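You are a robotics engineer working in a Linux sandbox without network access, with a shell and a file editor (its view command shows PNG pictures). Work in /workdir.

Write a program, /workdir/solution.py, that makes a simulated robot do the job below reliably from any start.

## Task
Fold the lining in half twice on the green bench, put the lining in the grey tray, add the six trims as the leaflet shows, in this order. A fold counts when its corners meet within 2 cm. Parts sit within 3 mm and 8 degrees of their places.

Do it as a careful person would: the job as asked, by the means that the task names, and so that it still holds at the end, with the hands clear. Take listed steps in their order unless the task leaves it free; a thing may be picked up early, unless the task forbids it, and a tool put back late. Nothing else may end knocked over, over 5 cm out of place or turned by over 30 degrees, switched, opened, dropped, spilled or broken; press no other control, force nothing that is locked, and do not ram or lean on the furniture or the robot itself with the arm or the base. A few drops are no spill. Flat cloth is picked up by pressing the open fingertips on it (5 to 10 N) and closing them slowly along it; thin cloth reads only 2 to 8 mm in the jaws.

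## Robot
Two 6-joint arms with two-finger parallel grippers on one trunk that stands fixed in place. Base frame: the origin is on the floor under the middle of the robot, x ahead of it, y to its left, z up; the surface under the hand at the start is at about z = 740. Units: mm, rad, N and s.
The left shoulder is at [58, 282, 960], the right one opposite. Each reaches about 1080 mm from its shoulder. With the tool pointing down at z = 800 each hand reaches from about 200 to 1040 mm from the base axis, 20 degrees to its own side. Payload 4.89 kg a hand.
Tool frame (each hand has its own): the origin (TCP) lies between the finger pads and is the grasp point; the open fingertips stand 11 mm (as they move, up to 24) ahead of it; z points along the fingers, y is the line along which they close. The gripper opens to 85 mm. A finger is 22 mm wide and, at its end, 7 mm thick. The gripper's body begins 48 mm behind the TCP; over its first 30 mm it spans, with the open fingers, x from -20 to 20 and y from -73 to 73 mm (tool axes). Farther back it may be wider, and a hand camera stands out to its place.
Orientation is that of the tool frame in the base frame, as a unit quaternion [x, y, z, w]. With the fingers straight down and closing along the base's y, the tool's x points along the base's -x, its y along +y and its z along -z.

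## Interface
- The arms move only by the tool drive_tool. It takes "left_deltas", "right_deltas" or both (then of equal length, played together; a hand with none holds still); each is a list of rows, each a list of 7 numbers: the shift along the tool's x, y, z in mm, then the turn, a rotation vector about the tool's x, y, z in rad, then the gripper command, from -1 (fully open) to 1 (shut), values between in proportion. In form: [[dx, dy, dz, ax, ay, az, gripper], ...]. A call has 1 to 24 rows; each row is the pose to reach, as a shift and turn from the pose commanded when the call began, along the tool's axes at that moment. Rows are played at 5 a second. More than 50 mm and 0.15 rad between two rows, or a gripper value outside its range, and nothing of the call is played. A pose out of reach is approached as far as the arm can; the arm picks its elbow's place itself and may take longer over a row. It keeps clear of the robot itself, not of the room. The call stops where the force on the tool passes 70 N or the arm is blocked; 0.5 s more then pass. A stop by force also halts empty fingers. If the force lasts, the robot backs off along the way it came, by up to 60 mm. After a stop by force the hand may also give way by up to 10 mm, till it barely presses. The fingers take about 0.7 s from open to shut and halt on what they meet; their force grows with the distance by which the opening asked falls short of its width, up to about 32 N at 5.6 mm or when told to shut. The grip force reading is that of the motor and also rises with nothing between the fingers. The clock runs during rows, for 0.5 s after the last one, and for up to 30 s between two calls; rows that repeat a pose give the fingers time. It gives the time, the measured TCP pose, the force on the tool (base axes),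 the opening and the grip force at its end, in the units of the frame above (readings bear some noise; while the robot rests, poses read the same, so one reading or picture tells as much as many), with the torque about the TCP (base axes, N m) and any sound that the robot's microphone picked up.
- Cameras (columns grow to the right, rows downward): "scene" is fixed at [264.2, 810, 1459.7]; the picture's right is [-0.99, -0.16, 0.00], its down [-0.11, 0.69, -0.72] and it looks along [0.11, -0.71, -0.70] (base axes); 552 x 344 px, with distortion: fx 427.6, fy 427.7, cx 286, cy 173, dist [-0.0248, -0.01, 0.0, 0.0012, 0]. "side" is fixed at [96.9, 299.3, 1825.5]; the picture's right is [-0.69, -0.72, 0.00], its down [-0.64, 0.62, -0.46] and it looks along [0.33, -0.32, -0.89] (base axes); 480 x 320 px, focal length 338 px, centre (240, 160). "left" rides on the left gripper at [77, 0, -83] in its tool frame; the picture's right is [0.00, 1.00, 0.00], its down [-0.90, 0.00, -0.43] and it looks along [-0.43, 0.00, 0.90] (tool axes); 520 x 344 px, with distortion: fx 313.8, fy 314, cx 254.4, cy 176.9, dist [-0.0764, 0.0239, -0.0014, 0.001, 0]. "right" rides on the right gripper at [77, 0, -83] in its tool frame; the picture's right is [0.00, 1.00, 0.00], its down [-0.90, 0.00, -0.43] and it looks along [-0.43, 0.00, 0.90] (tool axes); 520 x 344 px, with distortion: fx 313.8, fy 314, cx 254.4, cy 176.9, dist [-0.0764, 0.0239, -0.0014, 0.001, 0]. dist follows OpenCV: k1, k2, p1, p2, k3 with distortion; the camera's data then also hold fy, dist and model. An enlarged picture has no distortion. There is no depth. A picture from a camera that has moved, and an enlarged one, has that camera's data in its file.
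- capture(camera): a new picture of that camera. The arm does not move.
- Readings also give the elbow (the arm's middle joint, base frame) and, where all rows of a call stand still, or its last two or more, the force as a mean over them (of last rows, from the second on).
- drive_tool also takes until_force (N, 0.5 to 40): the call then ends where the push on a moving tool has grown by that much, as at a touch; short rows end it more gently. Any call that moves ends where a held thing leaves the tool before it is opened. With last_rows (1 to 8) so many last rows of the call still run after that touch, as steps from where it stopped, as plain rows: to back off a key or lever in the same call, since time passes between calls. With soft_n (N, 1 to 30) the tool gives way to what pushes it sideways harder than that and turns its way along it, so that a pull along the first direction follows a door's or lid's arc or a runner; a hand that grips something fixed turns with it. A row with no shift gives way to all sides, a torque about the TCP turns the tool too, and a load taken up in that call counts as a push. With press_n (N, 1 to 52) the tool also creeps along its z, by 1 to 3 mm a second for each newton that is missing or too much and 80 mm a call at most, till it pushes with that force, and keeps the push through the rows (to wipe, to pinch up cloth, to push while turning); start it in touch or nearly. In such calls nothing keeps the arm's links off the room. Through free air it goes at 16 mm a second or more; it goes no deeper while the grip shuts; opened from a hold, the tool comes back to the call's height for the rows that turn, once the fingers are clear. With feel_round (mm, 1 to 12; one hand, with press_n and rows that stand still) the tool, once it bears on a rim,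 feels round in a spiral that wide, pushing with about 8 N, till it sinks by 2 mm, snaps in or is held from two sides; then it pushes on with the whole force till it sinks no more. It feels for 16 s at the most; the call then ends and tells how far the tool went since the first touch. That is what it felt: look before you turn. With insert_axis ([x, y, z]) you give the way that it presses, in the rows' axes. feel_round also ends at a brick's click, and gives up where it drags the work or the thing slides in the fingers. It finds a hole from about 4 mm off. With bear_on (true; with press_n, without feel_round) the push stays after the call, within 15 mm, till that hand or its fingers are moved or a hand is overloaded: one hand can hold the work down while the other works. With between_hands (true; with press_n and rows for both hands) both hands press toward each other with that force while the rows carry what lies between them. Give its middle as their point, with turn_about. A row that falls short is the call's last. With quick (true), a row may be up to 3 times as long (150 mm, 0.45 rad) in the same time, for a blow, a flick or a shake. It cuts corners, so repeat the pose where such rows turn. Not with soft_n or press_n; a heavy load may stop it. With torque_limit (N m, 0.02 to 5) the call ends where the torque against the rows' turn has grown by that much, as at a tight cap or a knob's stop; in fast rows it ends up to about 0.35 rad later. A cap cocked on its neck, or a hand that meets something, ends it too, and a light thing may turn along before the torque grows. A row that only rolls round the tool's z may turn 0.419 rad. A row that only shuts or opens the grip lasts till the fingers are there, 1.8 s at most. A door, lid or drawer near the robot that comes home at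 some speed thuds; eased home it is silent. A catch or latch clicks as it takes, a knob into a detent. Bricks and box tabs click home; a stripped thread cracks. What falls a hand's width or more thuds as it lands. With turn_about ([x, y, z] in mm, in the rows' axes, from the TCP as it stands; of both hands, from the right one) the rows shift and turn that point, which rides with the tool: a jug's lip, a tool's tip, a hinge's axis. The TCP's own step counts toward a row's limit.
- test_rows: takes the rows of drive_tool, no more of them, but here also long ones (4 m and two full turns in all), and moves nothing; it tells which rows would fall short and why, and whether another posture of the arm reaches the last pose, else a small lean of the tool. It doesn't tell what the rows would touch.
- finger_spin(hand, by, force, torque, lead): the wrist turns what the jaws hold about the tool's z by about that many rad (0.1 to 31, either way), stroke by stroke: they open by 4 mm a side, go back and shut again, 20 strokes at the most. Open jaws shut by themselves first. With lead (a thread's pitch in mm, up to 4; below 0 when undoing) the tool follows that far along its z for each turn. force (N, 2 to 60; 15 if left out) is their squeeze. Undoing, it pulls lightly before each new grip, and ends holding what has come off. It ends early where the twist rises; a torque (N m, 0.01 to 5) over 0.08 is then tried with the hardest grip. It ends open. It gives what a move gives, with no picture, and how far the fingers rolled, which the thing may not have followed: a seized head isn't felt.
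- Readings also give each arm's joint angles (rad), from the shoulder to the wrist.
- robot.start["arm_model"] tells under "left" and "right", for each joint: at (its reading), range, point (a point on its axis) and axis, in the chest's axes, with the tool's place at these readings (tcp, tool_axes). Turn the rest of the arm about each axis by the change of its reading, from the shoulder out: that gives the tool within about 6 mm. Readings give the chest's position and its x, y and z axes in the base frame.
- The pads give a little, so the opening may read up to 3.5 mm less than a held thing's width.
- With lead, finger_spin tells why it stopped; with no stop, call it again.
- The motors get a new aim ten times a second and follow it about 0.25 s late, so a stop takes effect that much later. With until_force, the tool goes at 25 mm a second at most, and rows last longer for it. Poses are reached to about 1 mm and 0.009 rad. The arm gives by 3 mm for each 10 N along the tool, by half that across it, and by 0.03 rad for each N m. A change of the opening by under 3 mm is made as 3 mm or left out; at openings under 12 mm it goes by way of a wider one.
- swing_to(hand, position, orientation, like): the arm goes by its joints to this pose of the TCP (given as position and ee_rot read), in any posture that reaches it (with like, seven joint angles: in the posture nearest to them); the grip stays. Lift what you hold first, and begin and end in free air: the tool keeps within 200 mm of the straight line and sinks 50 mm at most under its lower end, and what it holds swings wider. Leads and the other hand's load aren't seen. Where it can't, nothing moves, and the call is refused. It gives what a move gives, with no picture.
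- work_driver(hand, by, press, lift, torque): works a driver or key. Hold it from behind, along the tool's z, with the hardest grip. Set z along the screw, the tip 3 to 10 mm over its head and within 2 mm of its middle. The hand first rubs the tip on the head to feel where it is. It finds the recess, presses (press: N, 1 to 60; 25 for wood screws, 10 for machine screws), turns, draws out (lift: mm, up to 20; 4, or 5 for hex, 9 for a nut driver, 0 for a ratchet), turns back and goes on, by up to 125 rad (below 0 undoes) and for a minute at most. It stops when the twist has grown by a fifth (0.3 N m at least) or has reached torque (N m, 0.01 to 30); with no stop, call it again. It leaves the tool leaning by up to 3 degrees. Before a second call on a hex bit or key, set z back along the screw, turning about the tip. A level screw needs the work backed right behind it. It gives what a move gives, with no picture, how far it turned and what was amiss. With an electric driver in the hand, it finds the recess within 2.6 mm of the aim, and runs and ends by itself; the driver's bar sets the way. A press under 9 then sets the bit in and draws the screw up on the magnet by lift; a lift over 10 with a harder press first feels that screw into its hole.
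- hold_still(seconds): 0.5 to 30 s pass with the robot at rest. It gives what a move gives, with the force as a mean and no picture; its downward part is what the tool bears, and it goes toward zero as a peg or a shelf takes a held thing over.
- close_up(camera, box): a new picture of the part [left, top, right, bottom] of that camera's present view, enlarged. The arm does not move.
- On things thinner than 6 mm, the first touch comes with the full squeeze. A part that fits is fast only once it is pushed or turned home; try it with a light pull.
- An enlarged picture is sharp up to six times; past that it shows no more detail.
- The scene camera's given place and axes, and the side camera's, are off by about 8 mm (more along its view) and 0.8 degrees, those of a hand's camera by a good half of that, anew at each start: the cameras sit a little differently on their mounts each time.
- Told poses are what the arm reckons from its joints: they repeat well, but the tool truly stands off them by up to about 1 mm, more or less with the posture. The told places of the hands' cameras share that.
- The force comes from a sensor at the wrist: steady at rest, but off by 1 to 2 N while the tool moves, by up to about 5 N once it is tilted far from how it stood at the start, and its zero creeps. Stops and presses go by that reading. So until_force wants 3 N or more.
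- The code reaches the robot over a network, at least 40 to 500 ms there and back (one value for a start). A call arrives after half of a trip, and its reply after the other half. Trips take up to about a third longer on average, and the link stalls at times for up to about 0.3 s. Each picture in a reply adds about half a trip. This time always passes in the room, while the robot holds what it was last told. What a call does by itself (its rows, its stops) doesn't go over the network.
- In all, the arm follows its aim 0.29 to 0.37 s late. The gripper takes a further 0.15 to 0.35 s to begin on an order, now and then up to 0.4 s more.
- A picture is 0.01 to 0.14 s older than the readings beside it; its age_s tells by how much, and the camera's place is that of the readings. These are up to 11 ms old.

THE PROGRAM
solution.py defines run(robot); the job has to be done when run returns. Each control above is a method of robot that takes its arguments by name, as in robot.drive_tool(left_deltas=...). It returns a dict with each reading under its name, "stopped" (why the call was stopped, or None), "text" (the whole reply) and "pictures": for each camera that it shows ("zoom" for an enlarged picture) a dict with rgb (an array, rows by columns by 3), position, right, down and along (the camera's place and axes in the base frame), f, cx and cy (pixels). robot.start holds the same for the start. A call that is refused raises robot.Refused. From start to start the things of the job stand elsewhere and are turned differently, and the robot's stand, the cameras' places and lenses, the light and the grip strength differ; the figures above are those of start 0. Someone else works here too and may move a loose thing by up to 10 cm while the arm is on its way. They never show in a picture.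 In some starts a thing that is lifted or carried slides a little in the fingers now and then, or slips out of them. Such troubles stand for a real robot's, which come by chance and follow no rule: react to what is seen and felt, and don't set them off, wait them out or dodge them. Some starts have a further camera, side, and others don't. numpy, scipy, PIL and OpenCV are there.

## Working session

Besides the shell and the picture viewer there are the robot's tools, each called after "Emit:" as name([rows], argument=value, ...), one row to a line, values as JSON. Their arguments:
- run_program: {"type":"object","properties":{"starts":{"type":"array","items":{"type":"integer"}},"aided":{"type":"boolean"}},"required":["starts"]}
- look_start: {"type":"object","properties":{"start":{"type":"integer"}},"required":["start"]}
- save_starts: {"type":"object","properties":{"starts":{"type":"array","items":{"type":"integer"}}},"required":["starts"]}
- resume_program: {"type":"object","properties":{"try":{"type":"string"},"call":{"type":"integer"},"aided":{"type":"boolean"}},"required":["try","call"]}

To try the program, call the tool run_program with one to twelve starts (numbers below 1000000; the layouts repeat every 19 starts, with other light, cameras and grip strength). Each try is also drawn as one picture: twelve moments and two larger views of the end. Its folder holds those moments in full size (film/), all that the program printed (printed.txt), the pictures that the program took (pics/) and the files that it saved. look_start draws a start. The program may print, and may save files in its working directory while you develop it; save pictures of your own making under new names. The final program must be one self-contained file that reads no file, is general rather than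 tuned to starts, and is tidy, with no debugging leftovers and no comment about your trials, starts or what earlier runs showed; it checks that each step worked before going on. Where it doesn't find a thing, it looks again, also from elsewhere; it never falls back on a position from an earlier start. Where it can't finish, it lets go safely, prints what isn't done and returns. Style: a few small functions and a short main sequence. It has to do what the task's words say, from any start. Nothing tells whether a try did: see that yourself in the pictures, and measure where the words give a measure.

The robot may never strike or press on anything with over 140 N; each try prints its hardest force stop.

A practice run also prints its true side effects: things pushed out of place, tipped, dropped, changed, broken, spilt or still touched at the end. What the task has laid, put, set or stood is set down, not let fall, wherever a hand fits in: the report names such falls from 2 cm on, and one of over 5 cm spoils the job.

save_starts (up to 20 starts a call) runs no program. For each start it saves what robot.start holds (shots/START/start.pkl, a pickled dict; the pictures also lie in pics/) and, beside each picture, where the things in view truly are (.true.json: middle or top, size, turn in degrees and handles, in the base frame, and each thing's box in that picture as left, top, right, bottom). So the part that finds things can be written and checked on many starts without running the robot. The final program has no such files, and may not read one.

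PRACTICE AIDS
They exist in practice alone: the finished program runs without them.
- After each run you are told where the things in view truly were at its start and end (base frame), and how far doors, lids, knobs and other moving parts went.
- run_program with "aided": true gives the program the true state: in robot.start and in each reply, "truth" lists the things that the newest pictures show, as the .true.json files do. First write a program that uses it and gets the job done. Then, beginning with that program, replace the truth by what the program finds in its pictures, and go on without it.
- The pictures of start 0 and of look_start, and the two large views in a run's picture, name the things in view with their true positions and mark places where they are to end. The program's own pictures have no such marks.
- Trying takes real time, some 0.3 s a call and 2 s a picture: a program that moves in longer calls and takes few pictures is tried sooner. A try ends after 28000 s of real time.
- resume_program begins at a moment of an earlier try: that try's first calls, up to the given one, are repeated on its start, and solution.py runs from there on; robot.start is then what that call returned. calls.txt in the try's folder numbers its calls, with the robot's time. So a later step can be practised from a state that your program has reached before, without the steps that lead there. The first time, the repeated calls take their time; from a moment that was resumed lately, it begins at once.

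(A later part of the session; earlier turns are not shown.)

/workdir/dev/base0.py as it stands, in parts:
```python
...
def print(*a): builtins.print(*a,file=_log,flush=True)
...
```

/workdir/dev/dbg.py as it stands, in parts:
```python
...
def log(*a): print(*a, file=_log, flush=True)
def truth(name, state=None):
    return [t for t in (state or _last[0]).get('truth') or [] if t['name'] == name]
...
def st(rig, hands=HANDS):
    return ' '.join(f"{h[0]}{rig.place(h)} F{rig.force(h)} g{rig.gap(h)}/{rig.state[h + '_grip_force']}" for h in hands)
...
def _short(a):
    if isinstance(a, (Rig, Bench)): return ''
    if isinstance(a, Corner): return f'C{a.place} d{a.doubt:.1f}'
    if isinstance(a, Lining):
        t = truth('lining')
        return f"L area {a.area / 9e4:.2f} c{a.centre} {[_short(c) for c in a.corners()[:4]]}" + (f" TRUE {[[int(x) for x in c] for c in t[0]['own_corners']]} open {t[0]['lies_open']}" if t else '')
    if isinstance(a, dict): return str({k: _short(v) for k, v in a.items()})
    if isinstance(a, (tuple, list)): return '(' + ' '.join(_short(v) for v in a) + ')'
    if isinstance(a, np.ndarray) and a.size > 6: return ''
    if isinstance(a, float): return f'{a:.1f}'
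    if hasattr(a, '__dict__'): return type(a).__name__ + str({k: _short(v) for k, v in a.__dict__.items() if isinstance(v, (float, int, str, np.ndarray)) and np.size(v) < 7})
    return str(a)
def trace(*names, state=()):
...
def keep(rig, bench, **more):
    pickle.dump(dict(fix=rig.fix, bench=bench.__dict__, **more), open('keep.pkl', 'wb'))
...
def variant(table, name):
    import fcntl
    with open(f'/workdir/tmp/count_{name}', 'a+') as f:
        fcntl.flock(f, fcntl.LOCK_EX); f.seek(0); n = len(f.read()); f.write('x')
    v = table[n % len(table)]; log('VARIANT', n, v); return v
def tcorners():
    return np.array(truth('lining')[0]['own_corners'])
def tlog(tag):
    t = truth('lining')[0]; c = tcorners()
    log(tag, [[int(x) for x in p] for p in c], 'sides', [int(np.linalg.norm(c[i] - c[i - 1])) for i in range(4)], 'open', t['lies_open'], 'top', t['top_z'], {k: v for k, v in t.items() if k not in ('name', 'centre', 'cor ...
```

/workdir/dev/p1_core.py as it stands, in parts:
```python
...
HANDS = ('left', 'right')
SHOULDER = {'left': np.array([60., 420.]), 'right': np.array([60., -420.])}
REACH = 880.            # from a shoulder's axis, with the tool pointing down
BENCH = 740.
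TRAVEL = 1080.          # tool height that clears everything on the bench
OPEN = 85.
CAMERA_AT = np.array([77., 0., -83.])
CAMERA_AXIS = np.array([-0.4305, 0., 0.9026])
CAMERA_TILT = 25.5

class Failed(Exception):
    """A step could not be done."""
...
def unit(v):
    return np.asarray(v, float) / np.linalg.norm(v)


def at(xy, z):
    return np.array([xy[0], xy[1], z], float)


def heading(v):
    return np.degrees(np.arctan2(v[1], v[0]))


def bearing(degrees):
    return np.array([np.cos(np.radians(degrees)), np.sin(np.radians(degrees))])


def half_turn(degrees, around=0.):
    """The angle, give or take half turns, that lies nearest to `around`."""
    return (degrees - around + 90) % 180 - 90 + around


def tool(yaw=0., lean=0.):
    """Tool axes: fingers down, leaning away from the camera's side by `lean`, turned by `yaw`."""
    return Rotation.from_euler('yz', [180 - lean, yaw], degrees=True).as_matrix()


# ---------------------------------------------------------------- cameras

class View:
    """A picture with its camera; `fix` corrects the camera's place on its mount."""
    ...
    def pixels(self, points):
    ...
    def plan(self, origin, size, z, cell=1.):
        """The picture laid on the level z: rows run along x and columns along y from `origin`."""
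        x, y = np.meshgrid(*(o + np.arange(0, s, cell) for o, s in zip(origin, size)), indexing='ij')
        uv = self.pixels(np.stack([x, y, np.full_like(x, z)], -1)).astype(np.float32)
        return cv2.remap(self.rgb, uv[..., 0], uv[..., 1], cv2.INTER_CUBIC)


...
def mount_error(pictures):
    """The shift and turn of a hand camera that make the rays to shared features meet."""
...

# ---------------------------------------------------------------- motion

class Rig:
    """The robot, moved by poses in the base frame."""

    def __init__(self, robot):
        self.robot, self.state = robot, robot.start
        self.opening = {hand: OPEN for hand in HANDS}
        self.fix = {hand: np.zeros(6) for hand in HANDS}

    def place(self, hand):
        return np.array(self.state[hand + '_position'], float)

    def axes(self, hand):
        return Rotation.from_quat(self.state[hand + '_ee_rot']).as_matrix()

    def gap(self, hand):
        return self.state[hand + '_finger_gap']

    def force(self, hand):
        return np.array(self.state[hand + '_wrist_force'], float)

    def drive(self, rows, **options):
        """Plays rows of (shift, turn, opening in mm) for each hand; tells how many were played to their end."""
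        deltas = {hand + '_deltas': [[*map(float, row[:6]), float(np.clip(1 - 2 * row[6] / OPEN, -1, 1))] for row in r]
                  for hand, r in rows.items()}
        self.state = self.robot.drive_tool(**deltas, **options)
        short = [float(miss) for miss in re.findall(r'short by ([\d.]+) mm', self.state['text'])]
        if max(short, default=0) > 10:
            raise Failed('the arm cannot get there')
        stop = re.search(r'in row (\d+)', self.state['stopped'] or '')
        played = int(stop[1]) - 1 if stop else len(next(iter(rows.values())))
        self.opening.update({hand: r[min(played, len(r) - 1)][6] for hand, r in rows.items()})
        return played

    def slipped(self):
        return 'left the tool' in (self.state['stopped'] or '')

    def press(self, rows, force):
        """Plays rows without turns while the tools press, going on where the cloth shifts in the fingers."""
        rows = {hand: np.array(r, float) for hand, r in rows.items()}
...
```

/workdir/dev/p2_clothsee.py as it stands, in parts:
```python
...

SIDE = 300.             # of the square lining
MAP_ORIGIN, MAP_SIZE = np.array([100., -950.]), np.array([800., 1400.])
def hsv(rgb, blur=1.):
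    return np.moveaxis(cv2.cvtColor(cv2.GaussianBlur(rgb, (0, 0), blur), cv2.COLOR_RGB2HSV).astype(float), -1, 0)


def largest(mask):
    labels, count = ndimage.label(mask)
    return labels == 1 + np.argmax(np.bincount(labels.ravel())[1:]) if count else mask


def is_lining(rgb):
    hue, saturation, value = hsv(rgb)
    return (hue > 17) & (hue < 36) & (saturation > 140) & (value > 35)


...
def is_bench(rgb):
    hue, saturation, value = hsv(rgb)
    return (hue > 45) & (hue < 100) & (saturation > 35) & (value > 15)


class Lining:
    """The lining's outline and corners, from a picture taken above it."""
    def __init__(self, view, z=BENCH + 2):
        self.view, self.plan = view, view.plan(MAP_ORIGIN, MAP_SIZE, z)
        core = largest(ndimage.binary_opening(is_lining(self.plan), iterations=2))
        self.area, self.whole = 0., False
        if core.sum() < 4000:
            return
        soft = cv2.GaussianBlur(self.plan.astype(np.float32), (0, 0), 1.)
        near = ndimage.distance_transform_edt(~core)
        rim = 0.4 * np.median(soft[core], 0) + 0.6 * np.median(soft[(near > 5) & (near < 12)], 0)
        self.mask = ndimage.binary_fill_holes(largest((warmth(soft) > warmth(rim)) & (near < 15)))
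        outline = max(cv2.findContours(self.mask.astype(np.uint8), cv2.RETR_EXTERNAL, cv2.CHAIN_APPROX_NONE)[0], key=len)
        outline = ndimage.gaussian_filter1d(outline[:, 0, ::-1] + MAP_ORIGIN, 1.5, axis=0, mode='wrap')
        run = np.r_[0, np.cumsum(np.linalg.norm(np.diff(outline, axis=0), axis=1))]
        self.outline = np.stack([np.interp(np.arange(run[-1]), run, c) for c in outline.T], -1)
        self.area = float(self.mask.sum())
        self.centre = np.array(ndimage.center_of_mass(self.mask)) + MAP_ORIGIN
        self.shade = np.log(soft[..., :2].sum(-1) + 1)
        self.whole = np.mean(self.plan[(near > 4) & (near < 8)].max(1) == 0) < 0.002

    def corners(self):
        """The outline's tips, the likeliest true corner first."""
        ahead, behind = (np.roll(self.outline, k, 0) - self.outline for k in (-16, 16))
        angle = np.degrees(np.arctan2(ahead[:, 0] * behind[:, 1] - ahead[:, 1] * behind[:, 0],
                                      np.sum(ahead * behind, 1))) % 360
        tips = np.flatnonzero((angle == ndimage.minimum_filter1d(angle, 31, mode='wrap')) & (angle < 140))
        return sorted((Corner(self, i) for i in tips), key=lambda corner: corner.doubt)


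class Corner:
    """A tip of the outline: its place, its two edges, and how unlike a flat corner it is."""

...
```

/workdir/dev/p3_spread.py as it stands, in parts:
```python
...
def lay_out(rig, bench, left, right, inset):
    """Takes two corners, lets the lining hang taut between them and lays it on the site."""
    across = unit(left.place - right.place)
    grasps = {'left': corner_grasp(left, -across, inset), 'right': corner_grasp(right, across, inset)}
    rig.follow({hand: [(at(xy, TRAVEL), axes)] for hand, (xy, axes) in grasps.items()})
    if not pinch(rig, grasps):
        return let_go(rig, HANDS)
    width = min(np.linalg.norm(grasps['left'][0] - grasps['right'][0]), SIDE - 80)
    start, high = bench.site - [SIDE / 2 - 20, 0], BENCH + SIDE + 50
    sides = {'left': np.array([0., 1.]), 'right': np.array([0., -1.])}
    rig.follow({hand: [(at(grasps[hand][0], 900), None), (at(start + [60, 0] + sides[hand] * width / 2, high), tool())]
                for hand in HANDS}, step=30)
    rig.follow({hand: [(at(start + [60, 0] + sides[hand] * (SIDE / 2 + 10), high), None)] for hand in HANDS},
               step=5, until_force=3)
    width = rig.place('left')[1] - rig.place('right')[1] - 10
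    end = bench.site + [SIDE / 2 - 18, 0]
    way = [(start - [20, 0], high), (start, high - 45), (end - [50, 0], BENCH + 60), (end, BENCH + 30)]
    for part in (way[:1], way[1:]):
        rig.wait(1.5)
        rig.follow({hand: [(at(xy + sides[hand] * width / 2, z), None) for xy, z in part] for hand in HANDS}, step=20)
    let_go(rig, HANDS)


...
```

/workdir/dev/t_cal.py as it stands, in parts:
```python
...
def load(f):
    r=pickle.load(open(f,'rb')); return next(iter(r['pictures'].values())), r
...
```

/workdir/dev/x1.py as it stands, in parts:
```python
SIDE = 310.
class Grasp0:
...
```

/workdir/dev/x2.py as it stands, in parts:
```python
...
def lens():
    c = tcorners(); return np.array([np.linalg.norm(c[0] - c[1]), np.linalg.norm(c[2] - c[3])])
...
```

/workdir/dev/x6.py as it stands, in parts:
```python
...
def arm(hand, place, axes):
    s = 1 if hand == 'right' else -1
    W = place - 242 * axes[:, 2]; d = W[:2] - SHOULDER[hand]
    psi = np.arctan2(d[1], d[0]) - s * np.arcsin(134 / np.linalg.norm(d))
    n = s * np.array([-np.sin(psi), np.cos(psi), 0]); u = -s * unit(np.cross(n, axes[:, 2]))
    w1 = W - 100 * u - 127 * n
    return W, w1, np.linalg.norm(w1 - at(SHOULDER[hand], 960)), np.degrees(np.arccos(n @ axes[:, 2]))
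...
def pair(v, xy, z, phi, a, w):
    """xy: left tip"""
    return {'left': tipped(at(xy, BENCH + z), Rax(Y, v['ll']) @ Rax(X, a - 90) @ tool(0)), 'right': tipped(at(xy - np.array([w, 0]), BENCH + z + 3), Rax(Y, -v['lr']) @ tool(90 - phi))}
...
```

View /workdir/tmp/a.png

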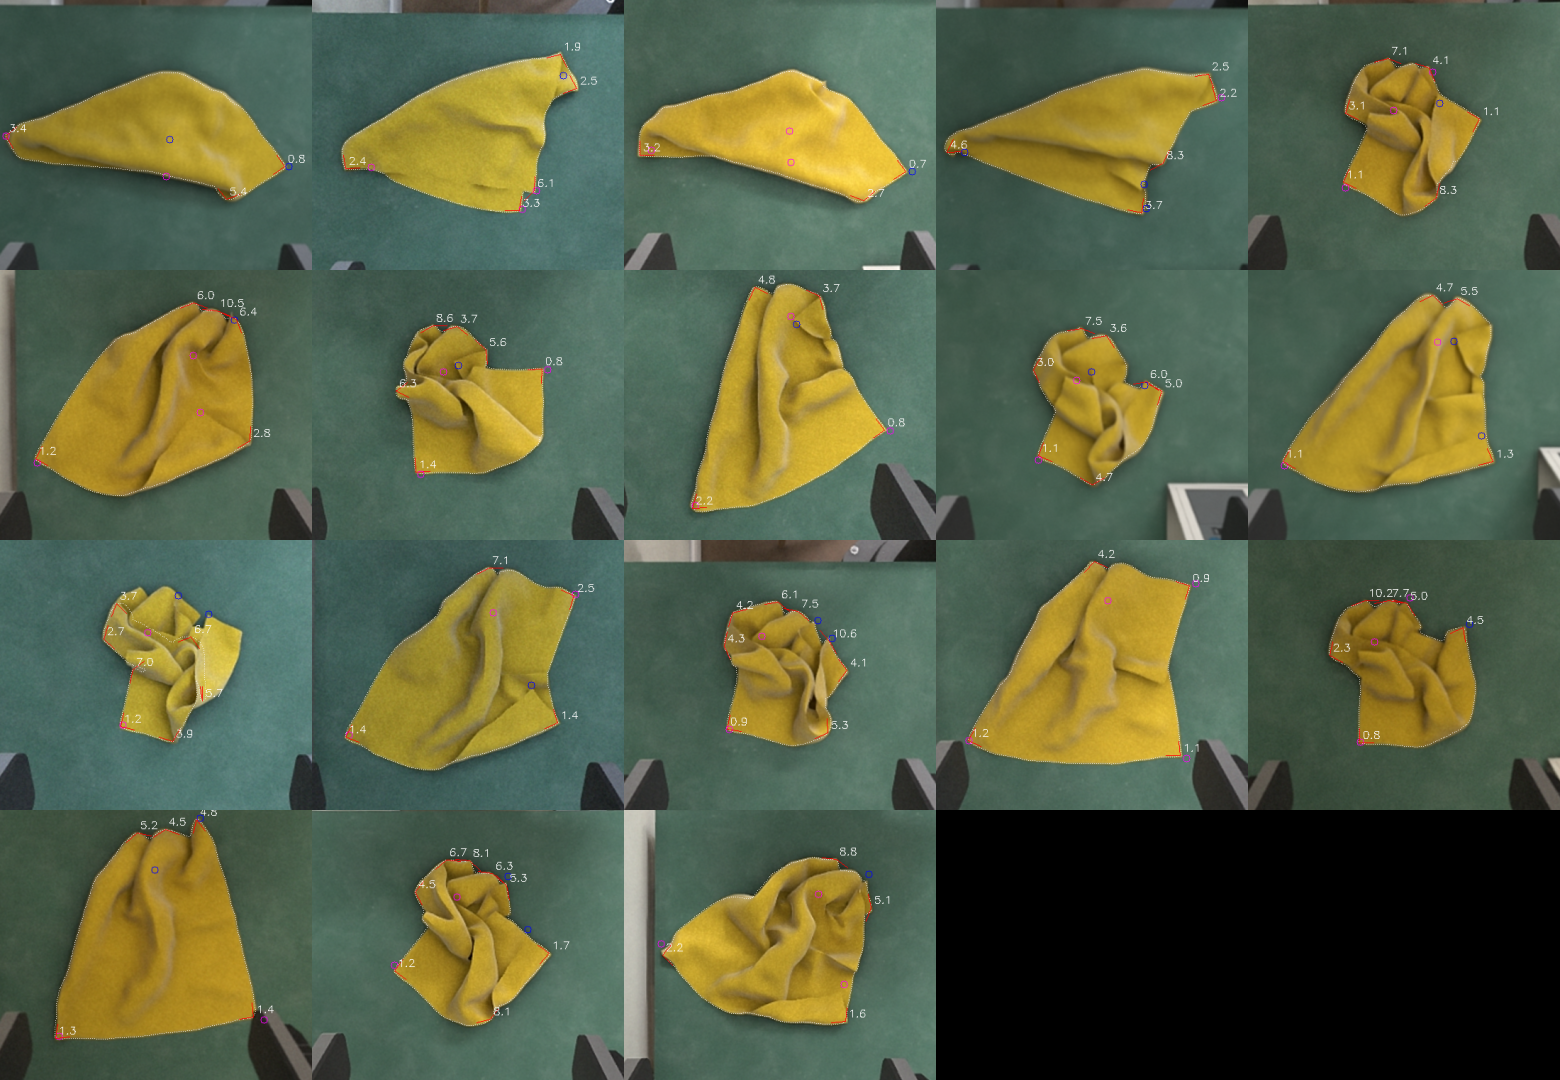

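```bash
cd /workdir; cat > tmp/t1.py <<'EOF'
import glob,pickle,sys
exec(open('dev/p1_core.py').read()+open('dev/p2_clothsee.py').read())
f=sorted(glob.glob('runs/00[56]*/s0[45]_top.pkl')+glob.glob('runs/006*/s02_top.pkl'))[10]
r=pickle.load(open(f,'rb')); rgb=r['pictures']['right']['rgb']; h,s,v=hsv(rgb)
m=(h>15)&(h<40)&(s>50); m=ndimage.binary_erosion(largest(m),iterations=2)
print(f,[np.percentile(a[m],[0.5,5,50,95,99.5]) for a in (h,s,v)])
# cloth / board / floor colours over many starts
for d in sorted(glob.glob('runs/039*'))+sorted(glob.glob('runs/036*')):
    for f in sorted(glob.glob(d+'/s00[12]_r.pkl')):
        r=pickle.load(open(f,'rb'))['r']; p=next(iter(r['pictures'].values())); h,s,v=hsv(p['rgb'])
        m=ndimage.binary_erosion(largest((h>15)&(h<40)&(s>50)),iterations=2)
        if m.sum()>1000: print(f[5:],[np.percentile(a[m],[0.5,50,99.5]) for a in (h,s,v)])
EOF
python3 tmp/t1.py | head -30; grep -h "find_lining" runs/039*/log.txt | cut -c1-230 | head -12
```

```text
runs/006_start2/s02_top.pkl [array([22., 24., 25., 26., 27.]), array([ 94.  , 116.  , 171.  , 190.  , 203.58]), array([ 90., 117., 173., 216., 223.])]
039_start0/s001_r.pkl [array([22., 24., 26.]), array([108.735, 186.   , 211.   ]), array([ 71., 159., 204.])]
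039_start0/s002_r.pkl [array([24., 24., 25.]), array([154., 190., 194.]), array([143., 183., 207.])]
039_start114/s001_r.pkl [array([19., 22., 24.]), array([120., 198., 219.]), array([ 84., 172., 204.])]
039_start114/s002_r.pkl [array([22., 22., 23.]), array([156., 201., 205.]), array([143., 191., 207.])]
039_start133/s001_r.pkl [array([22., 25., 26.]), array([113., 187., 207.]), array([ 81., 167., 200.])]
039_start133/s002_r.pkl [array([25., 25., 26.]), array([155., 190., 194.]), array([159., 205., 231.])]
039_start152/s001_r.pkl [array([22., 24., 26.]), array([108., 184., 204.]), array([ 96., 206., 246.])]
039_start152/s002_r.pkl [array([24., 25., 26.]), array([156., 189., 192.]), array([184., 224., 245.])]
039_start171/s001_r.pkl [array([18., 21., 23.]), array([119., 201., 220.]), array([ 82.49, 176.  , 210.  ])]
039_start171/s002_r.pkl [array([21., 21., 23.]), array([145., 205., 209.]), array([140., 210., 229.])]
039_start19/s001_r.pkl [array([20., 23., 24.]), array([116., 193., 210.]), array([104., 206., 248.])]
039_start19/s002_r.pkl [array([22., 23., 24.]), array([152., 197., 200.]), array([173., 234., 250.])]
039_start190/s001_r.pkl [array([21., 24., 25.]), array([109., 186., 206.]), array([ 91., 188., 224.])]
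039_start190/s002_r.pkl [array([24., 24., 25.]), array([148., 192., 195.]), array([167., 214., 232.])]
039_start209/s001_r.pkl [array([21., 24., 25.]), array([119., 193., 215.]), array([ 84., 169., 209.])]
039_start209/s002_r.pkl [array([24., 24., 25.]), array([159., 196., 200.]), array([156., 201., 220.])]
039_start38/s001_r.pkl [array([22., 24., 26.]), array([118.01, 192.  , 213.  ]), array([ 83.01, 171.  , 206.  ])]
039_start38/s002_r.pkl [array([24., 24., 25.]), array([164., 195., 199.]), array([166., 206., 229.])]
039_start57/s001_r.pkl [array([21., 24., 25.]), array([114., 188., 207.]), array([ 98., 193., 225.])]
039_start57/s002_r.pkl [array([23., 24., 25.]), array([156., 191., 196.]), array([177., 216., 234.])]
039_start76/s001_r.pkl [array([20., 22., 25.]), array([120., 198., 217.]), array([ 98., 195., 229.])]
039_start76/s002_r.pkl [array([22., 23., 25.]), array([152., 203., 207.]), array([149., 206., 219.])]
039_start95/s001_r.pkl [array([20., 23., 25.]), array([115., 194., 214.]), array([ 78., 164., 206.])]
039_start95/s002_r.pkl [array([23., 23., 24.]), array([151., 198., 201.]), array([140., 196., 221.])]
036_start171/s001_r.pkl [array([20., 21., 23.]), array([122.44, 205.  , 209.  ]), array([127., 204., 224.])]
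```

```bash
cd /workdir; mkdir -p dev/old; cp dev/p1_core.py dev/p2_clothsee.py dev/p3_spread.py dev/old/; mv dev/e*.py dev/x*.py dev/base0.py dev/old/; rm dev/p3_spread.py
python3 - <<'EOF'
s=open('dev/p1_core.py').read()
head=s[:s.index('# ---------------------------------------------------------------- motion')]
head=head.replace("""OPEN = 85.
""","""OPEN = 85.
FINGERS = 24.           # the shut fingertips stand this far ahead of the TCP
X, Y, Z = np.eye(3)
""")
head=head.replace('''def half_turn(''','''def leftward(v):
    return np.array([-v[1], v[0]])


def half_turn(''')
head=head.replace('''# ---------------------------------------------------------------- cameras''','''def turn(axis, degrees):
    return Rotation.from_rotvec(unit(axis) * np.radians(degrees)).as_matrix()


def blend(axes, other, share):
    return axes @ Rotation.from_rotvec(Rotation.from_matrix(axes.T @ other).as_rotvec() * share).as_matrix()


def by_tips(tips, axes):
    """The pose that puts the shut fingertips at `tips`."""
    return tips - axes[:, 2] * FINGERS, axes


def wrist(hand, place, axes):
    """Where the wrist and the forearm's end stand for a pose of the tool, and the heading of the arm."""
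    side = 1 if hand == 'right' else -1
    centre = place - 242 * axes[:, 2]
    out = centre[:2] - SHOULDER[hand]
    course = heading(out) - side * np.degrees(np.arcsin(min(134 / np.linalg.norm(out), 1)))
    inward = side * at(leftward(bearing(course)), 0)
    return centre, centre + 100 * side * unit(np.cross(inward, axes[:, 2])) - 127 * inward, course


def off_body(hand, tips, axes):
    """The pose at `tips`, leaning outward as far as it takes to keep the wrist off the robot."""
    for lean in range(45):
        place, leaning = by_tips(tips, turn(Y, lean) @ axes)
        if np.linalg.norm(wrist(hand, place, leaning)[0][:2] - SHOULDER[hand]) > np.interp(place[2], [850, 1090], [290, 180]):
            break
    return place, leaning


def meeting(places, rays):
    """The point nearest to all the rays, and by how much they miss it."""
    across = np.eye(3) - np.asarray(rays)[:, :, None] * np.asarray(rays)[:, None]
    point = np.linalg.solve(across.sum(0), np.einsum('nij,nj->i', across, places))
    return point, np.linalg.norm(np.einsum('nij,nj->ni', across, point - places), axis=1).max()


# ---------------------------------------------------------------- cameras''')
rig='''# ---------------------------------------------------------------- motion

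class Rig:
    """The robot, moved by poses in the base frame."""

    def __init__(self, robot):
        self.robot, self.state = robot, robot.start
        self.opening = {hand: OPEN for hand in HANDS}
        self.fix = {hand: np.zeros(6) for hand in HANDS}

    def place(self, hand):
        return np.array(self.state[hand + '_position'], float)

    def axes(self, hand):
        return Rotation.from_quat(self.state[hand + '_ee_rot']).as_matrix()

    def tips(self, hand):
        return self.place(hand) + self.axes(hand)[:, 2] * FINGERS

    def gap(self, hand):
        return self.state[hand + '_finger_gap']

    def force(self, hand):
        return np.array(self.state[hand + '_wrist_force'], float)

    def drive(self, rows, **options):
        """Plays rows of (shift, turn, opening) for each hand; tells the row that ended the call early, if any."""
        deltas = {hand + '_deltas': [[*map(float, row[:6]), float(np.clip(1 - 2 * row[6] / OPEN, -1, 1))] for row in r]
                  for hand, r in rows.items()}
        self.state = self.robot.drive_tool(**deltas, **options)
        stop = self.state['stopped'] or ''
        short = np.array(re.findall(r'row (\\d+): [^;]*; short by ([\\d.]+) mm and ([\\d.]+) rad', self.state['text']), float)
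        ends = [int(row) for row in re.findall(r'in row (\\d+)', stop)] + [int(row) for row, _, _ in short]
        last = min(ends) - 1 if ends else None
        self.opening.update({hand: r[-1 if last is None else min(last, len(r) - 1)][6] for hand, r in rows.items()})
        if any(mm > 8 or rad > 0.08 for _, mm, rad in short):
            raise Failed('an arm could not get where it had to')
        if stop and not self.touched() and 'left the tool' not in stop:
            raise Failed('a hand met something')
        return last

    def touched(self):
        return 'as much as was asked' in (self.state['stopped'] or '')

    def press(self, rows, force):
        """Plays rows without turns while the tools press, going on where the cloth shifts in the fingers."""
        rows = {hand: np.array(r, float) for hand, r in rows.items()}
        while len(next(iter(rows.values()))):
            last = self.drive(rows, press_n=force)
            if last is None:
                break
            rows = {hand: r[last + 1:] - np.r_[r[min(last, len(r) - 1), :6], 0] for hand, r in rows.items()}

    def plot(self, paths, step):
        """Poses at most `step` apart through each hand's goals, starting where it stands."""
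        poses = {hand: [(self.place(hand), self.axes(hand))] for hand in paths}
        for goals in zip(*paths.values()):
            legs = {hand: (*poses[hand][-1], place, poses[hand][-1][1] if axes is None else axes)
                    for hand, (place, axes) in zip(paths, goals)}
            count = 1 + int(max(max(np.linalg.norm(end - start) / step, Rotation.from_matrix(old.T @ new).magnitude() / 0.14)
                                for start, old, end, new in legs.values()))
            for hand, (start, old, end, new) in legs.items():
                poses[hand] += [(start + (end - start) * k, blend(old, new, k)) for k in np.arange(1, count + 1) / count]
        return poses

    def move(self, paths, step=48., **options):
        """Moves each hand through its list of (place, axes), in time with the other; tells if a touch ended it."""
        poses = self.plot(paths, step)
        count = len(next(iter(poses.values()))) - 1
        for first in range(0, count, 24):
            rows = {}
            for hand, track in poses.items():
                origin, frame = track[first]
                rows[hand] = [[*frame.T @ (place - origin), *Rotation.from_matrix(frame.T @ axes).as_rotvec(),
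                               self.opening[hand]] for place, axes in track[first + 1:first + 25]]
            last = self.drive(rows, **options)
            if self.touched():
                return True
            if last is not None:
                rest = min(first + last + 2, count + (not self.state['stopped']))
                return self.move({hand: track[rest:] for hand, track in poses.items()}, step, **options)
        return False

    def go(self, hand, place, axes=None, **options):
        return self.move({hand: [(place, axes)]}, **options)

    def shift(self, hands, by, **options):
        return self.move({hand: [(self.place(hand) + by, None)] for hand in hands}, **options)

    def rise(self, hands, z):
        low = [hand for hand in hands if self.place(hand)[2] < z - 3]
        if low:
            self.move({hand: [(at(self.place(hand), z), None)] for hand in low})

    def grip(self, hands, *openings):
        while openings:
            last = self.drive({hand: [[0] * 6 + [opening] for opening in openings] for hand in hands})
            openings = () if last is None else openings[last + 1:]

    def wait(self, seconds=0.5):
        self.state = self.robot.hold_still(seconds=seconds)

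    def look(self, hand, box=None):
        if box is None:
            return View(self.robot.capture(camera=hand)['pictures'][hand], self.fix[hand])
        return View(self.robot.close_up(camera=hand, box=box)['pictures']['zoom'], self.fix[hand])

    def look_at(self, hand, target, distance, yaw=0., slant=0.):
        """A picture of `target` from that far; the camera's axis is `slant` off the vertical."""
        axes = tool(yaw, slant - CAMERA_TILT)
        self.opening[hand] = OPEN
        self.go(hand, target - axes @ (CAMERA_AXIS * distance + CAMERA_AT), axes)
        self.wait()
        return self.look(hand)
'''
open('dev/p1_core.py','w').write(head+rig)

s=open('dev/p2_clothsee.py').read()
s=s.replace("SIDE = 300.  ","SIDE = 310.  ")
s=s.replace('''    hue, saturation, value = hsv(rgb)
    return (hue > 17) & (hue < 36) & (saturation > 140) & (value > 35)
''','''    """The patch that holds the most deep yellow, with its paler sheen."""
    hue, saturation, value = hsv(rgb)
    yellow = ndimage.binary_opening((hue > 16.5) & (hue < 36) & (saturation > 85) & (value > 35), iterations=2)
    labels, _ = ndimage.label(yellow)
    deep = np.bincount(labels[yellow & (saturation > 155) & (hue > 18.5)], minlength=1)
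    return (labels == np.argmax(deep)) & (deep.max() > 200)
''')
s=s.replace("core = largest(ndimage.binary_opening(is_lining(self.plan), iterations=2))","core = is_lining(self.plan)")
s=s.replace('''        self.whole = np.mean(self.plan[(near > 4) & (near < 8)].max(1) == 0) < 0.002
''','''        self.whole = np.mean(self.plan[(near > 4) & (near < 8)].max(1) == 0) < 0.002
        middle, _, angle = cv2.minAreaRect(self.outline.astype(np.float32))
        self.middle, self.ahead = np.array(middle), bearing((angle + 45) % 90 - 45)
        self.across = leftward(self.ahead)
        self.size = np.ptp(self.outline @ np.c_[self.ahead, self.across], axis=0)
        self.fill = self.area / self.size.prod()

    def edge(self, start, way):
        """Where the outline is crossed on going from `start` along `way`."""
        along, aside = (self.outline - start) @ way, (self.outline - start) @ leftward(way)
        crossing = np.argsort(np.abs(aside) + 1e3 * (along < 0))[:16]
        return start + way * np.median(along[crossing])
''')
s+='''

def pointed_corner(view, guess, edges):
    """The ray to a corner that stands out in the air near `guess`, with its edges running along `edges`."""
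    spots = np.argwhere(is_lining(view.rgb))[:, ::-1]
    near, *along = view.pixels([guess, *(guess + 30 * edge for edge in edges)])
    spots = spots[np.linalg.norm(spots - near, axis=1) < 60 * view.lens[0, 0] / np.linalg.norm(guess - view.place)]
    if len(spots) < 50:
        raise Failed('the corner of the lining was not seen')
    out = spots @ -unit(sum(unit(end - near) for end in along))
    return view.rays(spots[out > out.max() - 2].mean(0))[0]
'''
open('dev/p2_clothsee.py','w').write(s)
EOF
cat > dev/p3_survey.py <<'EOF'


# ---------------------------------------------------------------- the survey

PARK = {'left': np.array([450., 380., TRAVEL]), 'right': np.array([450., -420., TRAVEL])}
SURVEY = [([480, -60, BENCH], 540, 0, 0), ([630, -40, 800], 450, 0, 10), ([600, 40, 800], 420, 60, 30),
          ([630, -40, 800], 380, 0, 45), ([600, -100, 800], 420, -60, 30), ([520, 80, 780], 430, 0, 25)]


def park(rig, *hands):
    """Straight up, then out of the way."""
    rig.move({hand: [(at(rig.place(hand), max(rig.place(hand)[2], TRAVEL - 100)), None), (PARK[hand], tool())]
              for hand in hands})


class Bench:
    """Where the bench is bare (or under the lining), and the site on it for folding."""

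    def __init__(self, views):
        plans = [view.plan(MAP_ORIGIN, MAP_SIZE, BENCH, 4.) for view in views]
        bare = np.any([ndimage.binary_opening(is_bench(plan) | is_lining(plan)) for plan in plans], 0)
        bare = ndimage.binary_fill_holes(largest(ndimage.binary_closing(bare, iterations=2)))
        self.clearance = 4 * ndimage.distance_transform_edt(bare)
        self.wall = MAP_ORIGIN[1] + 4 * np.median(np.argmax(bare[80:130], 1))
        for depth in range(360, 300, -8):
            fits = np.argwhere(ndimage.minimum_filter(bare, (depth // 4, 109), mode='constant')) * 4 + MAP_ORIGIN
            fits = fits[(fits[:, 1] > -480) & (fits[:, 1] < 0)]
            if len(fits):
                self.site = fits[fits[:, 1] > fits[:, 1].max() - 10].mean(0)
                return
        raise Failed('there is no room on the bench to spread the lining')

    def room(self, xy):
        return ndimage.map_coordinates(self.clearance, (np.reshape(xy, (-1, 2)) - MAP_ORIGIN).T / 4, order=1)

    def reached(self, hand, xy):
        """Whether the hand can stand upright on the bench there, clear of the robot and the wall."""
        out = xy - SHOULDER[hand]
        return 285 < np.linalg.norm(out) < REACH and abs(leftward(unit(out)) @ xy) > 215 and \
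            wrist(hand, at(xy, BENCH), tool())[1][1] > self.wall + 85


def survey(rig):
    """Finds how each hand's camera really sits, from its pictures of the leaflet and the tray."""
    park(rig, *HANDS)
    views = []
    for hand in HANDS:
        pictures = []
        for shift in (0, -80, 80):
            pictures += [rig.look_at(hand, np.add(target, [0, shift, 0]), *how).picture for target, *how in SURVEY]
            fix = mount_error(pictures)
            if fix is not None:
                break
        else:
            raise Failed(f'the {hand} camera could not be calibrated')
        rig.fix[hand] = fix
        views += [View(picture, fix) for picture in pictures]
        if hand == 'right':
            views += [rig.look_at(hand, at([x, -500], BENCH), 540) for x in (620, 470)]
        else:
            park(rig, hand)
    return Bench(views)


def find_lining(rig, guess):
    """Looks from above until the whole lining is in the middle of the picture."""
    rig.rise(HANDS, TRAVEL - 100)
    if rig.place('left')[1] < 250:
        park(rig, 'left')
    elsewhere = [np.array(xy, float) for xy in ([450, -450], [450, -100], [600, -550], [450, 100])]
    for _ in range(8):
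        spot = np.clip(guess + [70, 0], [440, -560], [700, 60])
        lining = Lining(rig.look_at('right', at(spot, BENCH), 520))
        if lining.area and lining.whole and np.linalg.norm(lining.centre - guess) < 70:
            return lining
        if not lining.area and not elsewhere:
            break
        guess = lining.centre if lining.area else elsewhere.pop(0)
    raise Failed('the lining was not found')
EOF
cat > dev/p4_spread.py <<'EOF'


# ---------------------------------------------------------------- spreading the lining

SIGN = {'left': 1, 'right': -1}
HEM, INSET = 36., 13.   # a corner is held this far from its two edges


class Pinch:
    """Cloth to gather at `held` by closing along `way`; with `still`, the finger on that side stays put."""

    def __init__(self, held, way, near_yaw, still=False):
        self.held, self.slide = held, way * still
        self.yaw = half_turn(heading(way) - 90, near_yaw)

    def pose(self, xy, height):
        return by_tips(at(xy, BENCH + height), tool(self.yaw))


def corner_pinch(hand, corner, along):
    """A pinch across that edge of a corner which runs best `along`, and the direction of this edge."""
    edge, other = sorted(corner.edges, key=lambda e: -e @ along)
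    held = corner.place + other * HEM + unit(edge - (edge @ other) * other) * INSET
    course = wrist(hand, at(held, BENCH), tool())[2]
    return Pinch(held, other, np.clip(-90 * SIGN[hand], course - 75, course + 75), still=True), edge


def holding(rig, hands):
    if min(rig.gap(hand) for hand in hands) < 0.8:
        raise Failed('the lining is not in the fingers')


def pinch(rig, pinches, opening=42.):
    """Presses the open fingertips on the cloth and closes them slowly along it."""
    rig.opening.update(dict.fromkeys(pinches, opening))
    rig.move({hand: [p.pose(p.held - p.slide * opening / 2, height) for height in (220, 6)] for hand, p in pinches.items()})
    rig.press({hand: [[0] * 6 + [opening]] * 5 for hand in pinches}, 7)
    openings = [*np.linspace(opening, 0, int(opening / 4) + 2), 0, 0, 0]
    rig.press({hand: [[*tool(p.yaw).T @ at(p.slide, 0) * (opening - before) / 2, 0, 0, 0, now]
                      for before, now in zip(openings, openings[1:])] for hand, p in pinches.items()}, 7)
    rig.grip(pinches, 0, 0)
    holding(rig, pinches)


def let_go(rig, hands):
    rig.grip(hands, *np.linspace(8, 80, 5), 80, 80)
    rig.shift(hands, 80 * Z, step=25)


def put_down(rig):
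    """Lowers whatever cloth the hands still hold, and lets go of it."""
    shut = [hand for hand in HANDS if rig.opening[hand] < 15]
    held = [hand for hand in shut if rig.gap(hand) > 0.8]
    if held:
        drop = min(rig.tips(hand)[2] for hand in held) - BENCH - 15
        if drop > 60:
            rig.shift(held, -Z * (drop - 60), step=30)
        if drop > 0:
            rig.shift(held, -Z * min(drop, 60), until_force=5)
    if shut:
        rig.grip(shut, 10, 20, 30, 30, 30)
    rig.shift(HANDS, 60 * Z, step=25)


def drag(rig, corner, goal):
    """Draws a corner along the bench."""
    grip, _ = corner_pinch('right', corner, min(corner.edges, key=lambda e: abs(e @ (goal - corner.place))))
    pinch(rig, {'right': grip})
    end = grip.held + goal - corner.place
    rig.move({'right': [grip.pose(grip.held, 20), grip.pose(end, 20), grip.pose(end, 10)]}, step=25)
    let_go(rig, ['right'])


def lay_out(rig, site, left, right):
    """Takes two corners, lets the lining hang taut between them and lays it on the site.

    It is laid away from the robot if the two prove to be the ends of one edge, and else towards the robot,
    which leaves the two free corners where both hands reach them.
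    """
    pinches, axes = {}, {}
    for hand, corner, other in (('left', left, right), ('right', right, left)):
        pinches[hand], edge = corner_pinch(hand, corner, other.place - corner.place)
        axes[hand] = tool(half_turn(90, pinches[hand].yaw + (-90 * SIGN[hand] - heading(edge) + 180) % 360 - 180))
    pinch(rig, pinches)

    def poses(hand, width, *way):
        return [off_body(hand, at(site + [x, SIGN[hand] * width / 2], BENCH + height), axes[hand]) for x, height in way]

    high = SIDE - HEM + 25
    width = min(np.linalg.norm(pinches['left'].held - pinches['right'].held), SIDE - 70)
    rig.move({hand: [p.pose(p.held, 135), *poses(hand, width, (-40, high))] for hand, p in pinches.items()}, step=30)
    holding(rig, HANDS)
    rig.move({hand: poses(hand, SIDE + 70, (-40, high)) for hand in HANDS}, step=5, until_force=3)
    holding(rig, HANDS)
    width = np.linalg.norm(rig.tips('left') - rig.tips('right')) - 4
    way, first, last = (1, -175, 115) if abs(width - (SIDE - 2 * INSET)) < 12 else (-1, 160, -130)
    rig.move({hand: poses(hand, width, (first, high)) for hand in HANDS}, step=20)
    rig.wait(1.5)
    rig.move({hand: poses(hand, width, (first + 10 * way, high - 25), (last - 60 * way, 30), (last, 10))
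              for hand in HANDS}, step=15)
    let_go(rig, HANDS)
    return way > 0


def far_edges(lining, corners):
    """Pairs (cost, left, right) of corners that seem to end an edge on the lining's far side, the best first."""
    pairs = []
    for left in corners:
        for right in corners:
            across = left.place - right.place
            length, askew = np.linalg.norm(across), abs(heading(across) - 90)
            run = min((left.index - right.index) % len(lining.outline), (right.index - left.index) % len(lining.outline))
            if 200 < length < SIDE + 35 and run < SIDE + 75 and askew < 100 and \
                    (lining.centre - right.place) @ leftward(across) > 0:
                pairs.append((left.doubt + right.doubt + abs(length - SIDE) / 40 + askew / 60, left, right))
    return sorted(pairs, key=lambda pair: pair[0])


def outward(bench, lining, corner):
    """How much it is worth to draw a corner away from the heap, and the place to draw it to."""
    away = heading(unit(-sum(corner.edges)) + unit(corner.place - lining.centre))
    best = 0, corner.place
    for swerve in range(-70, 71, 10):
        for length in range(60, 210, 20):
            way = corner.place + np.outer(np.arange(40, length + 1, 20), bearing(away + swerve))
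            if bench.room(way).min() < 50 or not bench.reached('right', way[-1]):
                break
            worth = length * np.cos(np.radians(swerve)) / (corner.doubt + 1) ** 2
            if worth > best[0] and bench.room(way[-1])[0] > 75:
                best = worth, way[-1]
    return best


def open_up(rig, bench, lining):
    """Does the one thing that brings the lining nearest to lying flat; tells if it was laid out for folding."""
    corners = [corner for corner in lining.corners() if bench.room(corner.place)[0] > 12]
    within = {hand: [c for c in corners if bench.reached(hand, c.place - 15 * sum(c.edges) * -1)] for hand in HANDS}
    pairs = [pair for pair in far_edges(lining, corners) if pair[0] < 8.5]
    for cost, left, right in pairs:
        if cost < pairs[0][0] + 2 and left in within['left'] and right in within['right'] and \
                abs(heading(left.place - right.place) - 90) < 60:
            return lay_out(rig, bench.site, left, right)
    for cost, left, right in pairs:
        goal = np.array([np.clip(right.place[0], *bench.site[0] + [30, 100]), bench.site[1] + 110])
        if left in within['right'] and np.linalg.norm(goal - left.place) > 50:
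            return drag(rig, left, goal)
    options = [(*outward(bench, lining, corner), corner) for corner in within['right']]
    if not options:
        raise Failed('no corner of the lining is within reach')
    worth, goal, corner = max(options, key=lambda option: option[0])
    return drag(rig, corner, goal if worth else bench.site + [100, -150])


def is_flat(lining):
    return np.abs(lining.size - SIDE).max() < 16 and lining.fill > 0.945 and abs(heading(lining.ahead)) < 12 and \
        sum(corner.doubt < 2.5 and (corner.place - lining.middle) @ lining.ahead < 0 for corner in lining.corners()) == 2
EOF
cat > dev/p5_fold.py <<'EOF'


# ---------------------------------------------------------------- folding the lining

V = dict(lift=(55, -60, 140), swing=35, tilt=60, azimuth=-100, ll=6, over=13, slack=9, a1=30, h3=12, regrip=44)


def first_fold(rig, bench, lining):
    """Lifts the lining by the ends of its middle line and drapes it towards the robot; tells where the crease ends."""
    sides = {hand: lining.edge(lining.middle, SIGN[hand] * lining.across) for hand in HANDS}
    half = np.linalg.norm(sides['left'] - sides['right']) / 2
    pinches = {}
    for hand, side in sides.items():
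        near = lining.edge(side - SIGN[hand] * lining.across * 25, -lining.ahead)
        pinches[hand] = Pinch(near + lining.ahead * half + SIGN[hand] * lining.across * (25 - INSET), lining.ahead, -60 * SIGN[hand])
    pinch(rig, pinches)
    crease = np.array([max(370, bench.site[0] - 115), bench.site[1]])

    def poses(hand, *way):
        return [by_tips(at(crease + [x, SIGN[hand] * (half - INSET)], BENCH + height),
                        turn(Y, trail * (hand == 'right')) @ tool(-90 * SIGN[hand])) for x, height, trail in way]

    rig.move({hand: [p.pose(p.held, 155), *poses(hand, (180, 155, 0))] for hand, p in pinches.items()}, step=15)
    rig.wait(1.5)
    holding(rig, HANDS)
    rig.move({hand: poses(hand, (171, 130, 2), (45, 30, 10), (0, 8, 10)) for hand in HANDS}, step=15)
    end = rig.tips('left')[:2]
    rig.grip(HANDS, 8, 14, 24, 24, 24)
    rig.move({hand: [(rig.place(hand) - rig.axes(hand)[:, 2] * 45, None)] for hand in HANDS}, step=8)
    return end


def is_strip(lining):
    return abs(lining.size[0] - SIDE / 2) < 12 and abs(lining.size[1] - SIDE) < 14 and lining.fill > 0.9


def raise_end(rig, end):
    """The right hand takes the standing crease at its left end and lifts it, so that the two corners stand out."""
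    rig.opening['right'] = V['regrip']
    rig.move({'right': [by_tips(at(end, BENCH + height), tool(90)) for height in (150, 30)]})
    rig.go('right', *by_tips(at(end, BENCH + 5), tool(90)), step=8)
    rig.grip(['right'], *np.linspace(V['regrip'], 0, 8)[1:], 0, 0, 0)
    holding(rig, ['right'])
    rig.move({'right': [by_tips(at(end, BENCH) + np.multiply(V['lift'], [k * k, k * k, k]),
                                turn(Y, -20 * k) @ turn(X, V['swing'] * k) @ tool(90)) for k in (1 / 3, 2 / 3, 1)]}, step=10)
    holding(rig, ['right'])


def take_corners(rig):
    """The left hand takes both layers beside the raised corners; tells how far from the corners it holds them."""
    top = rig.tips('right') - INSET * rig.axes('right')[:, 0]
    corner = top + 135 * rig.axes('right')[:, 2]
    pointing = at(bearing(V['azimuth']) * np.sin(np.radians(V['tilt'])), -np.cos(np.radians(V['tilt'])))

    def grasp(back):
        down = unit(corner - top)
        up = -unit(down - pointing * (down @ pointing))
        return by_tips(corner - 30 * down + pointing * (20 - back), np.c_[up, np.cross(pointing, up), pointing])

    rig.opening['left'] = 60
    rig.move({'left': [(corner + [-15, 150, 220], turn(X, -35) @ tool()), (corner + [-15, 105, 160], tool(90, -50))]})
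    places, rays = [], []
    for back in (50, 0):
        rig.wait()
        view = rig.look('left')
        places.append(view.place)
        rays.append(pointed_corner(view, corner, [unit(top - corner), unit([0, -1, -0.3])]))
        if back:
            corner = view.place + rays[0] * ((corner - view.place) @ rays[0])
            rig.go('left', *grasp(back), step=25)
    corner, miss = meeting(places, rays)
    if miss > 6 or abs(np.linalg.norm(corner - top) - 135) > 25:
        raise Failed('the corners of the lining were not found')
    note('corner', corner, miss, top, wrist('left', *grasp(0)))
    rig.move({'left': [grasp(35), grasp(0)]}, step=8)
    rig.grip(['left'], *np.linspace(60, 0, 10)[1:], 0, 0, 0)
    holding(rig, HANDS)
    note('held', rig)
    return np.abs((corner - rig.tips('left')) @ rig.axes('left'))[[0, 2]]


def second_fold(rig, bench, strip, inset):
    """Draws the strip towards the tray by its held end, and lays this end on the other."""
    width = np.linalg.norm(rig.tips('left') - rig.tips('right')) - 3

    def tips(xy, height, over, trail, ahead=X[:2], slack=0):
        """Both hands' fingertips and axes; `over` is how far the end has been turned over, in degrees."""
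        square = turn(Z, heading(ahead))
        return {'left': (at(xy, BENCH + height), square @ turn(Y, V['ll']) @ turn(X, trail) @ tool()),
                'right': (at(xy - ahead * (width - slack), BENCH + height + 2),
                          square @ turn(Y, np.interp(over, [135, 170], [-22, -15])) @ tool(90 - over))}

    def carry(*stages):
        rig.move({hand: [by_tips(*stage[hand]) for stage in stages] for hand in HANDS}, step=12)
        holding(rig, HANDS)

    x = strip.edge(strip.middle, strip.ahead)[0] - inset[0]
    tail = np.array([x + inset[0], bench.site[1] + V.get('ye', 25)])
    start = {hand: (rig.tips(hand), rig.axes(hand)) for hand in HANDS}
    level = tips(np.array([x, start['right'][0][1] + 20]), 115, 55, -30)
    stages = []
    for k in np.linspace(0.2, 1, 5):
        mixed = {hand: start[hand][0] * (1 - k) + level[hand][0] * k for hand in HANDS}
        mixed['left'] = mixed['right'] + unit(mixed['left'] - mixed['right']) * width
        stages.append({hand: (mixed[hand], blend(start[hand][1], level[hand][1], k)) for hand in HANDS})
    carry(*stages, tips(np.array([x, tail[1] + 170]), 150, 70, -15), tips(np.array([x, tail[1] + 150]), 185, 85, -2))
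    rig.wait(1)
    seen = Lining(rig.look('left'))
    corner = min(seen.corners(), key=lambda c: np.linalg.norm(c.place - tail)) if seen.area else None
    if corner is None or np.linalg.norm(corner.place - tail) > 45:
        raise Failed('the other end of the lining was not seen')
    ahead = max((unit(corner.place - seen.outline[(corner.index + k) % len(seen.outline)]) for k in (-90, 90)), key=lambda v: v[0])
    back = leftward(ahead)
    goal = corner.place - ahead * inset[0] + back * (inset[1] + V['over'])
    note('tail', corner.place, heading(ahead), width, inset)
    trail = next(t for t in range(V['a1'], -1, -3) if t < 3 or np.linalg.norm(
        wrist('left', *by_tips(*tips(goal, 12, 180, t, ahead)['left']))[0][:2] - SHOULDER['left']) < REACH)
    carry(tips(goal + back * 130, 140, 100, 5, ahead), tips(goal + back * 65, 100, 135, trail / 2, ahead, V['slack'] / 2),
          tips(goal + back * 12, 42, 170, trail, ahead, V['slack']), tips(goal, V['h3'], 180, trail, ahead, V['slack']))
    note('down', rig)
    rig.grip(HANDS, 8, 14, 20, 20, 20)
    aside = {'left': -8 * at(back, 0), 'right': -5 * at(ahead, 0)}
    rig.move({hand: [(rig.place(hand) + (aside[hand] - 22 * rig.axes(hand)[:, 2]) * k, None) for k in (1, 2)]
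              for hand in HANDS}, step=6)
    rig.shift(HANDS, 120 * Z)
    return corner.place + (back - ahead) * SIDE / 4


def is_packet(lining):
    return np.abs(lining.size - SIDE / 2 - 5).max() < 16 and lining.fill > 0.88


def put_in_tray(rig, packet, home, back):
    """Draws the packet by its spine over the tray's wall, to lie at `home` with the spine towards `back`."""
    spine = packet.edge(packet.middle, packet.across)
    grip = Pinch(spine - packet.across * 15, packet.ahead, -90)
    pinch(rig, {'left': grip}, 30.)
    end, axes = home + back * (packet.size[1] / 2 - 15), tool(heading(back) - 180)
    way = [(grip.held + packet.across * 5, 25), (grip.held + packet.across * 25, 45)]
    rig.move({'left': [grip.pose(*spot) for spot in way] +
              [by_tips(at(end - back * short, BENCH + height), axes) for short, height in ((150, 45), (40, 40), (0, 14))]}, step=12)
    holding(rig, ['left'])
    let_go(rig, ['left'])
EOF
python3 - <<'EOF'
s=open('/workdir/dev/p4_spread.py').read()
s=s.replace("c.place - 15 * sum(c.edges) * -1","c.place + 20 * sum(c.edges)")
open('/workdir/dev/p4_spread.py','w').write(s)
s=open('/workdir/dev/dbg.py').read()
s=s.replace("""return f"L area {a.area / 9e4:.2f} c{a.centre} {""","""return f"L area {a.area / 9.6e4:.2f} c{a.centre} size{a.size} fill {a.fill:.3f} rot {heading(a.ahead):.0f} {""")
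s+='''
def spread():
    c = tcorners(); return int(max(np.linalg.norm(a - b) for a in c for b in c))
def rel(tag):
    c = tcorners(); log('REL', tag, [[int(x) for x in p] for p in c - c.mean(0)], 'at', c.mean(0).astype(int), 'spread', spread(), 'top', truth('lining')[0]['top_z'])
def note(tag, *a):
    rig = _rig[0]
    if tag in ('held', 'down'):
        rig.look('left'); c = tcorners(); k = np.argsort(np.linalg.norm(c - rig.tips('left'), axis=1))
        log('  NOTE', tag, [(c[i] - rig.tips('left')) @ rig.axes('left') for i in k[:2]], st(rig))
    else: log('  NOTE', tag, *a, 'TRUE', [[int(x) for x in p] for p in tcorners()] if truth('lining') else '')
'''
open('/workdir/dev/dbg.py','w').write(s)
EOF
cat > dev/e40.py <<'EOF'
TABLE = [{}, dict(swing=28, lift=(50, -55, 130)), dict(ll=0, a1=40)]
trace('find_lining', 'drag', 'lay_out', 'first_fold', 'raise_end', 'take_corners', 'second_fold', 'put_in_tray', 'survey', 'put_down', state=('pinch',))
def run(robot):
    V.update(variant(TABLE, 'e40'))
    rig = Rig(robot); bench = survey(rig); keep(rig, bench); log('site', bench.site, 'wall', bench.wall)
    tray = [t for t in truth('grey tray') if 'top' in t] or [t for t in truth('grey tray', robot.start) if 'top' in t]
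    guess, ready = np.array([400., -500.]), False
    for attempt in range(7):
        try:
            lining = find_lining(rig, guess); guess = lining.centre
            if ready and is_flat(lining) and np.linalg.norm(lining.middle - bench.site) < 35: break
            ready = False
            ready = open_up(rig, bench, lining)
            if ready is not None: guess = bench.site
        except Failed as e:
            log('FAILED', e, st(rig)); put_down(rig)
    else: return log('RESULT not spread')
    log('RESULT spread after', attempt)
    try:
        end = first_fold(rig, bench, lining)
        strip = find_lining(rig, end + [60, -140]); tlog('RESULT strip ' + str(is_strip(strip)))
        if not is_strip(strip): return
        raise_end(rig, end)
        middle = second_fold(rig, bench, strip, take_corners(rig))
        rig.rise(HANDS, 950); park(rig, 'right')
        packet = Lining(rig.look_at('left', at(middle + [20, 0], BENCH), 330)); rel('RESULT packet ' + _short(packet).split('[\'')[0])
        home = np.array(tray[0]['top'][:2])
        put_in_tray(rig, packet, home, Y[:2])
        packet = Lining(rig.look_at('left', at(home + [50, 0], BENCH), 350), 750); rel('RESULT tray ' + _short(packet).split('[\'')[0])
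    except Failed as e:
        log('RESULT FAILED', e, st(rig)); rig.look('left'); rig.look('right'); put_down(rig)
EOF
dev/mk e40; grep -n "stopped in row" runs/009_start12/log.txt | head -2 | cut -c1-250; grep -h "left the tool" runs/03*/log.txt | head -3
```

```text
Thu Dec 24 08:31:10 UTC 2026
43:    !call 82 drive_tool [('until_force', 3)] stopped=stopped in row 5 (right hand): the force on the tool changed by as much as was asked; the commanded pose now lies on the row's line, as far along as the tool got ["stopped in row 5 (right hand):
64:    !call 112 drive_tool [('until_force', 3)] stopped=stopped in row 2 (left hand): the force on the tool changed by as much as was asked; the commanded pose now lies on the row's line, as far along as the tool got ["stopped in row 2 (left hand): 
    !call 27 drive_tool [('press_n', 7)] stopped=stopped in row 9 (right hand): the held thing left the tool; the commanded  []
    !call 79 drive_tool [] stopped=stopped in row 4 (left hand): the held thing left the tool; the commanded p []
    !call 27 drive_tool [('press_n', 7)] stopped=stopped in row 9 (right hand): the held thing left the tool; the commanded  []
```

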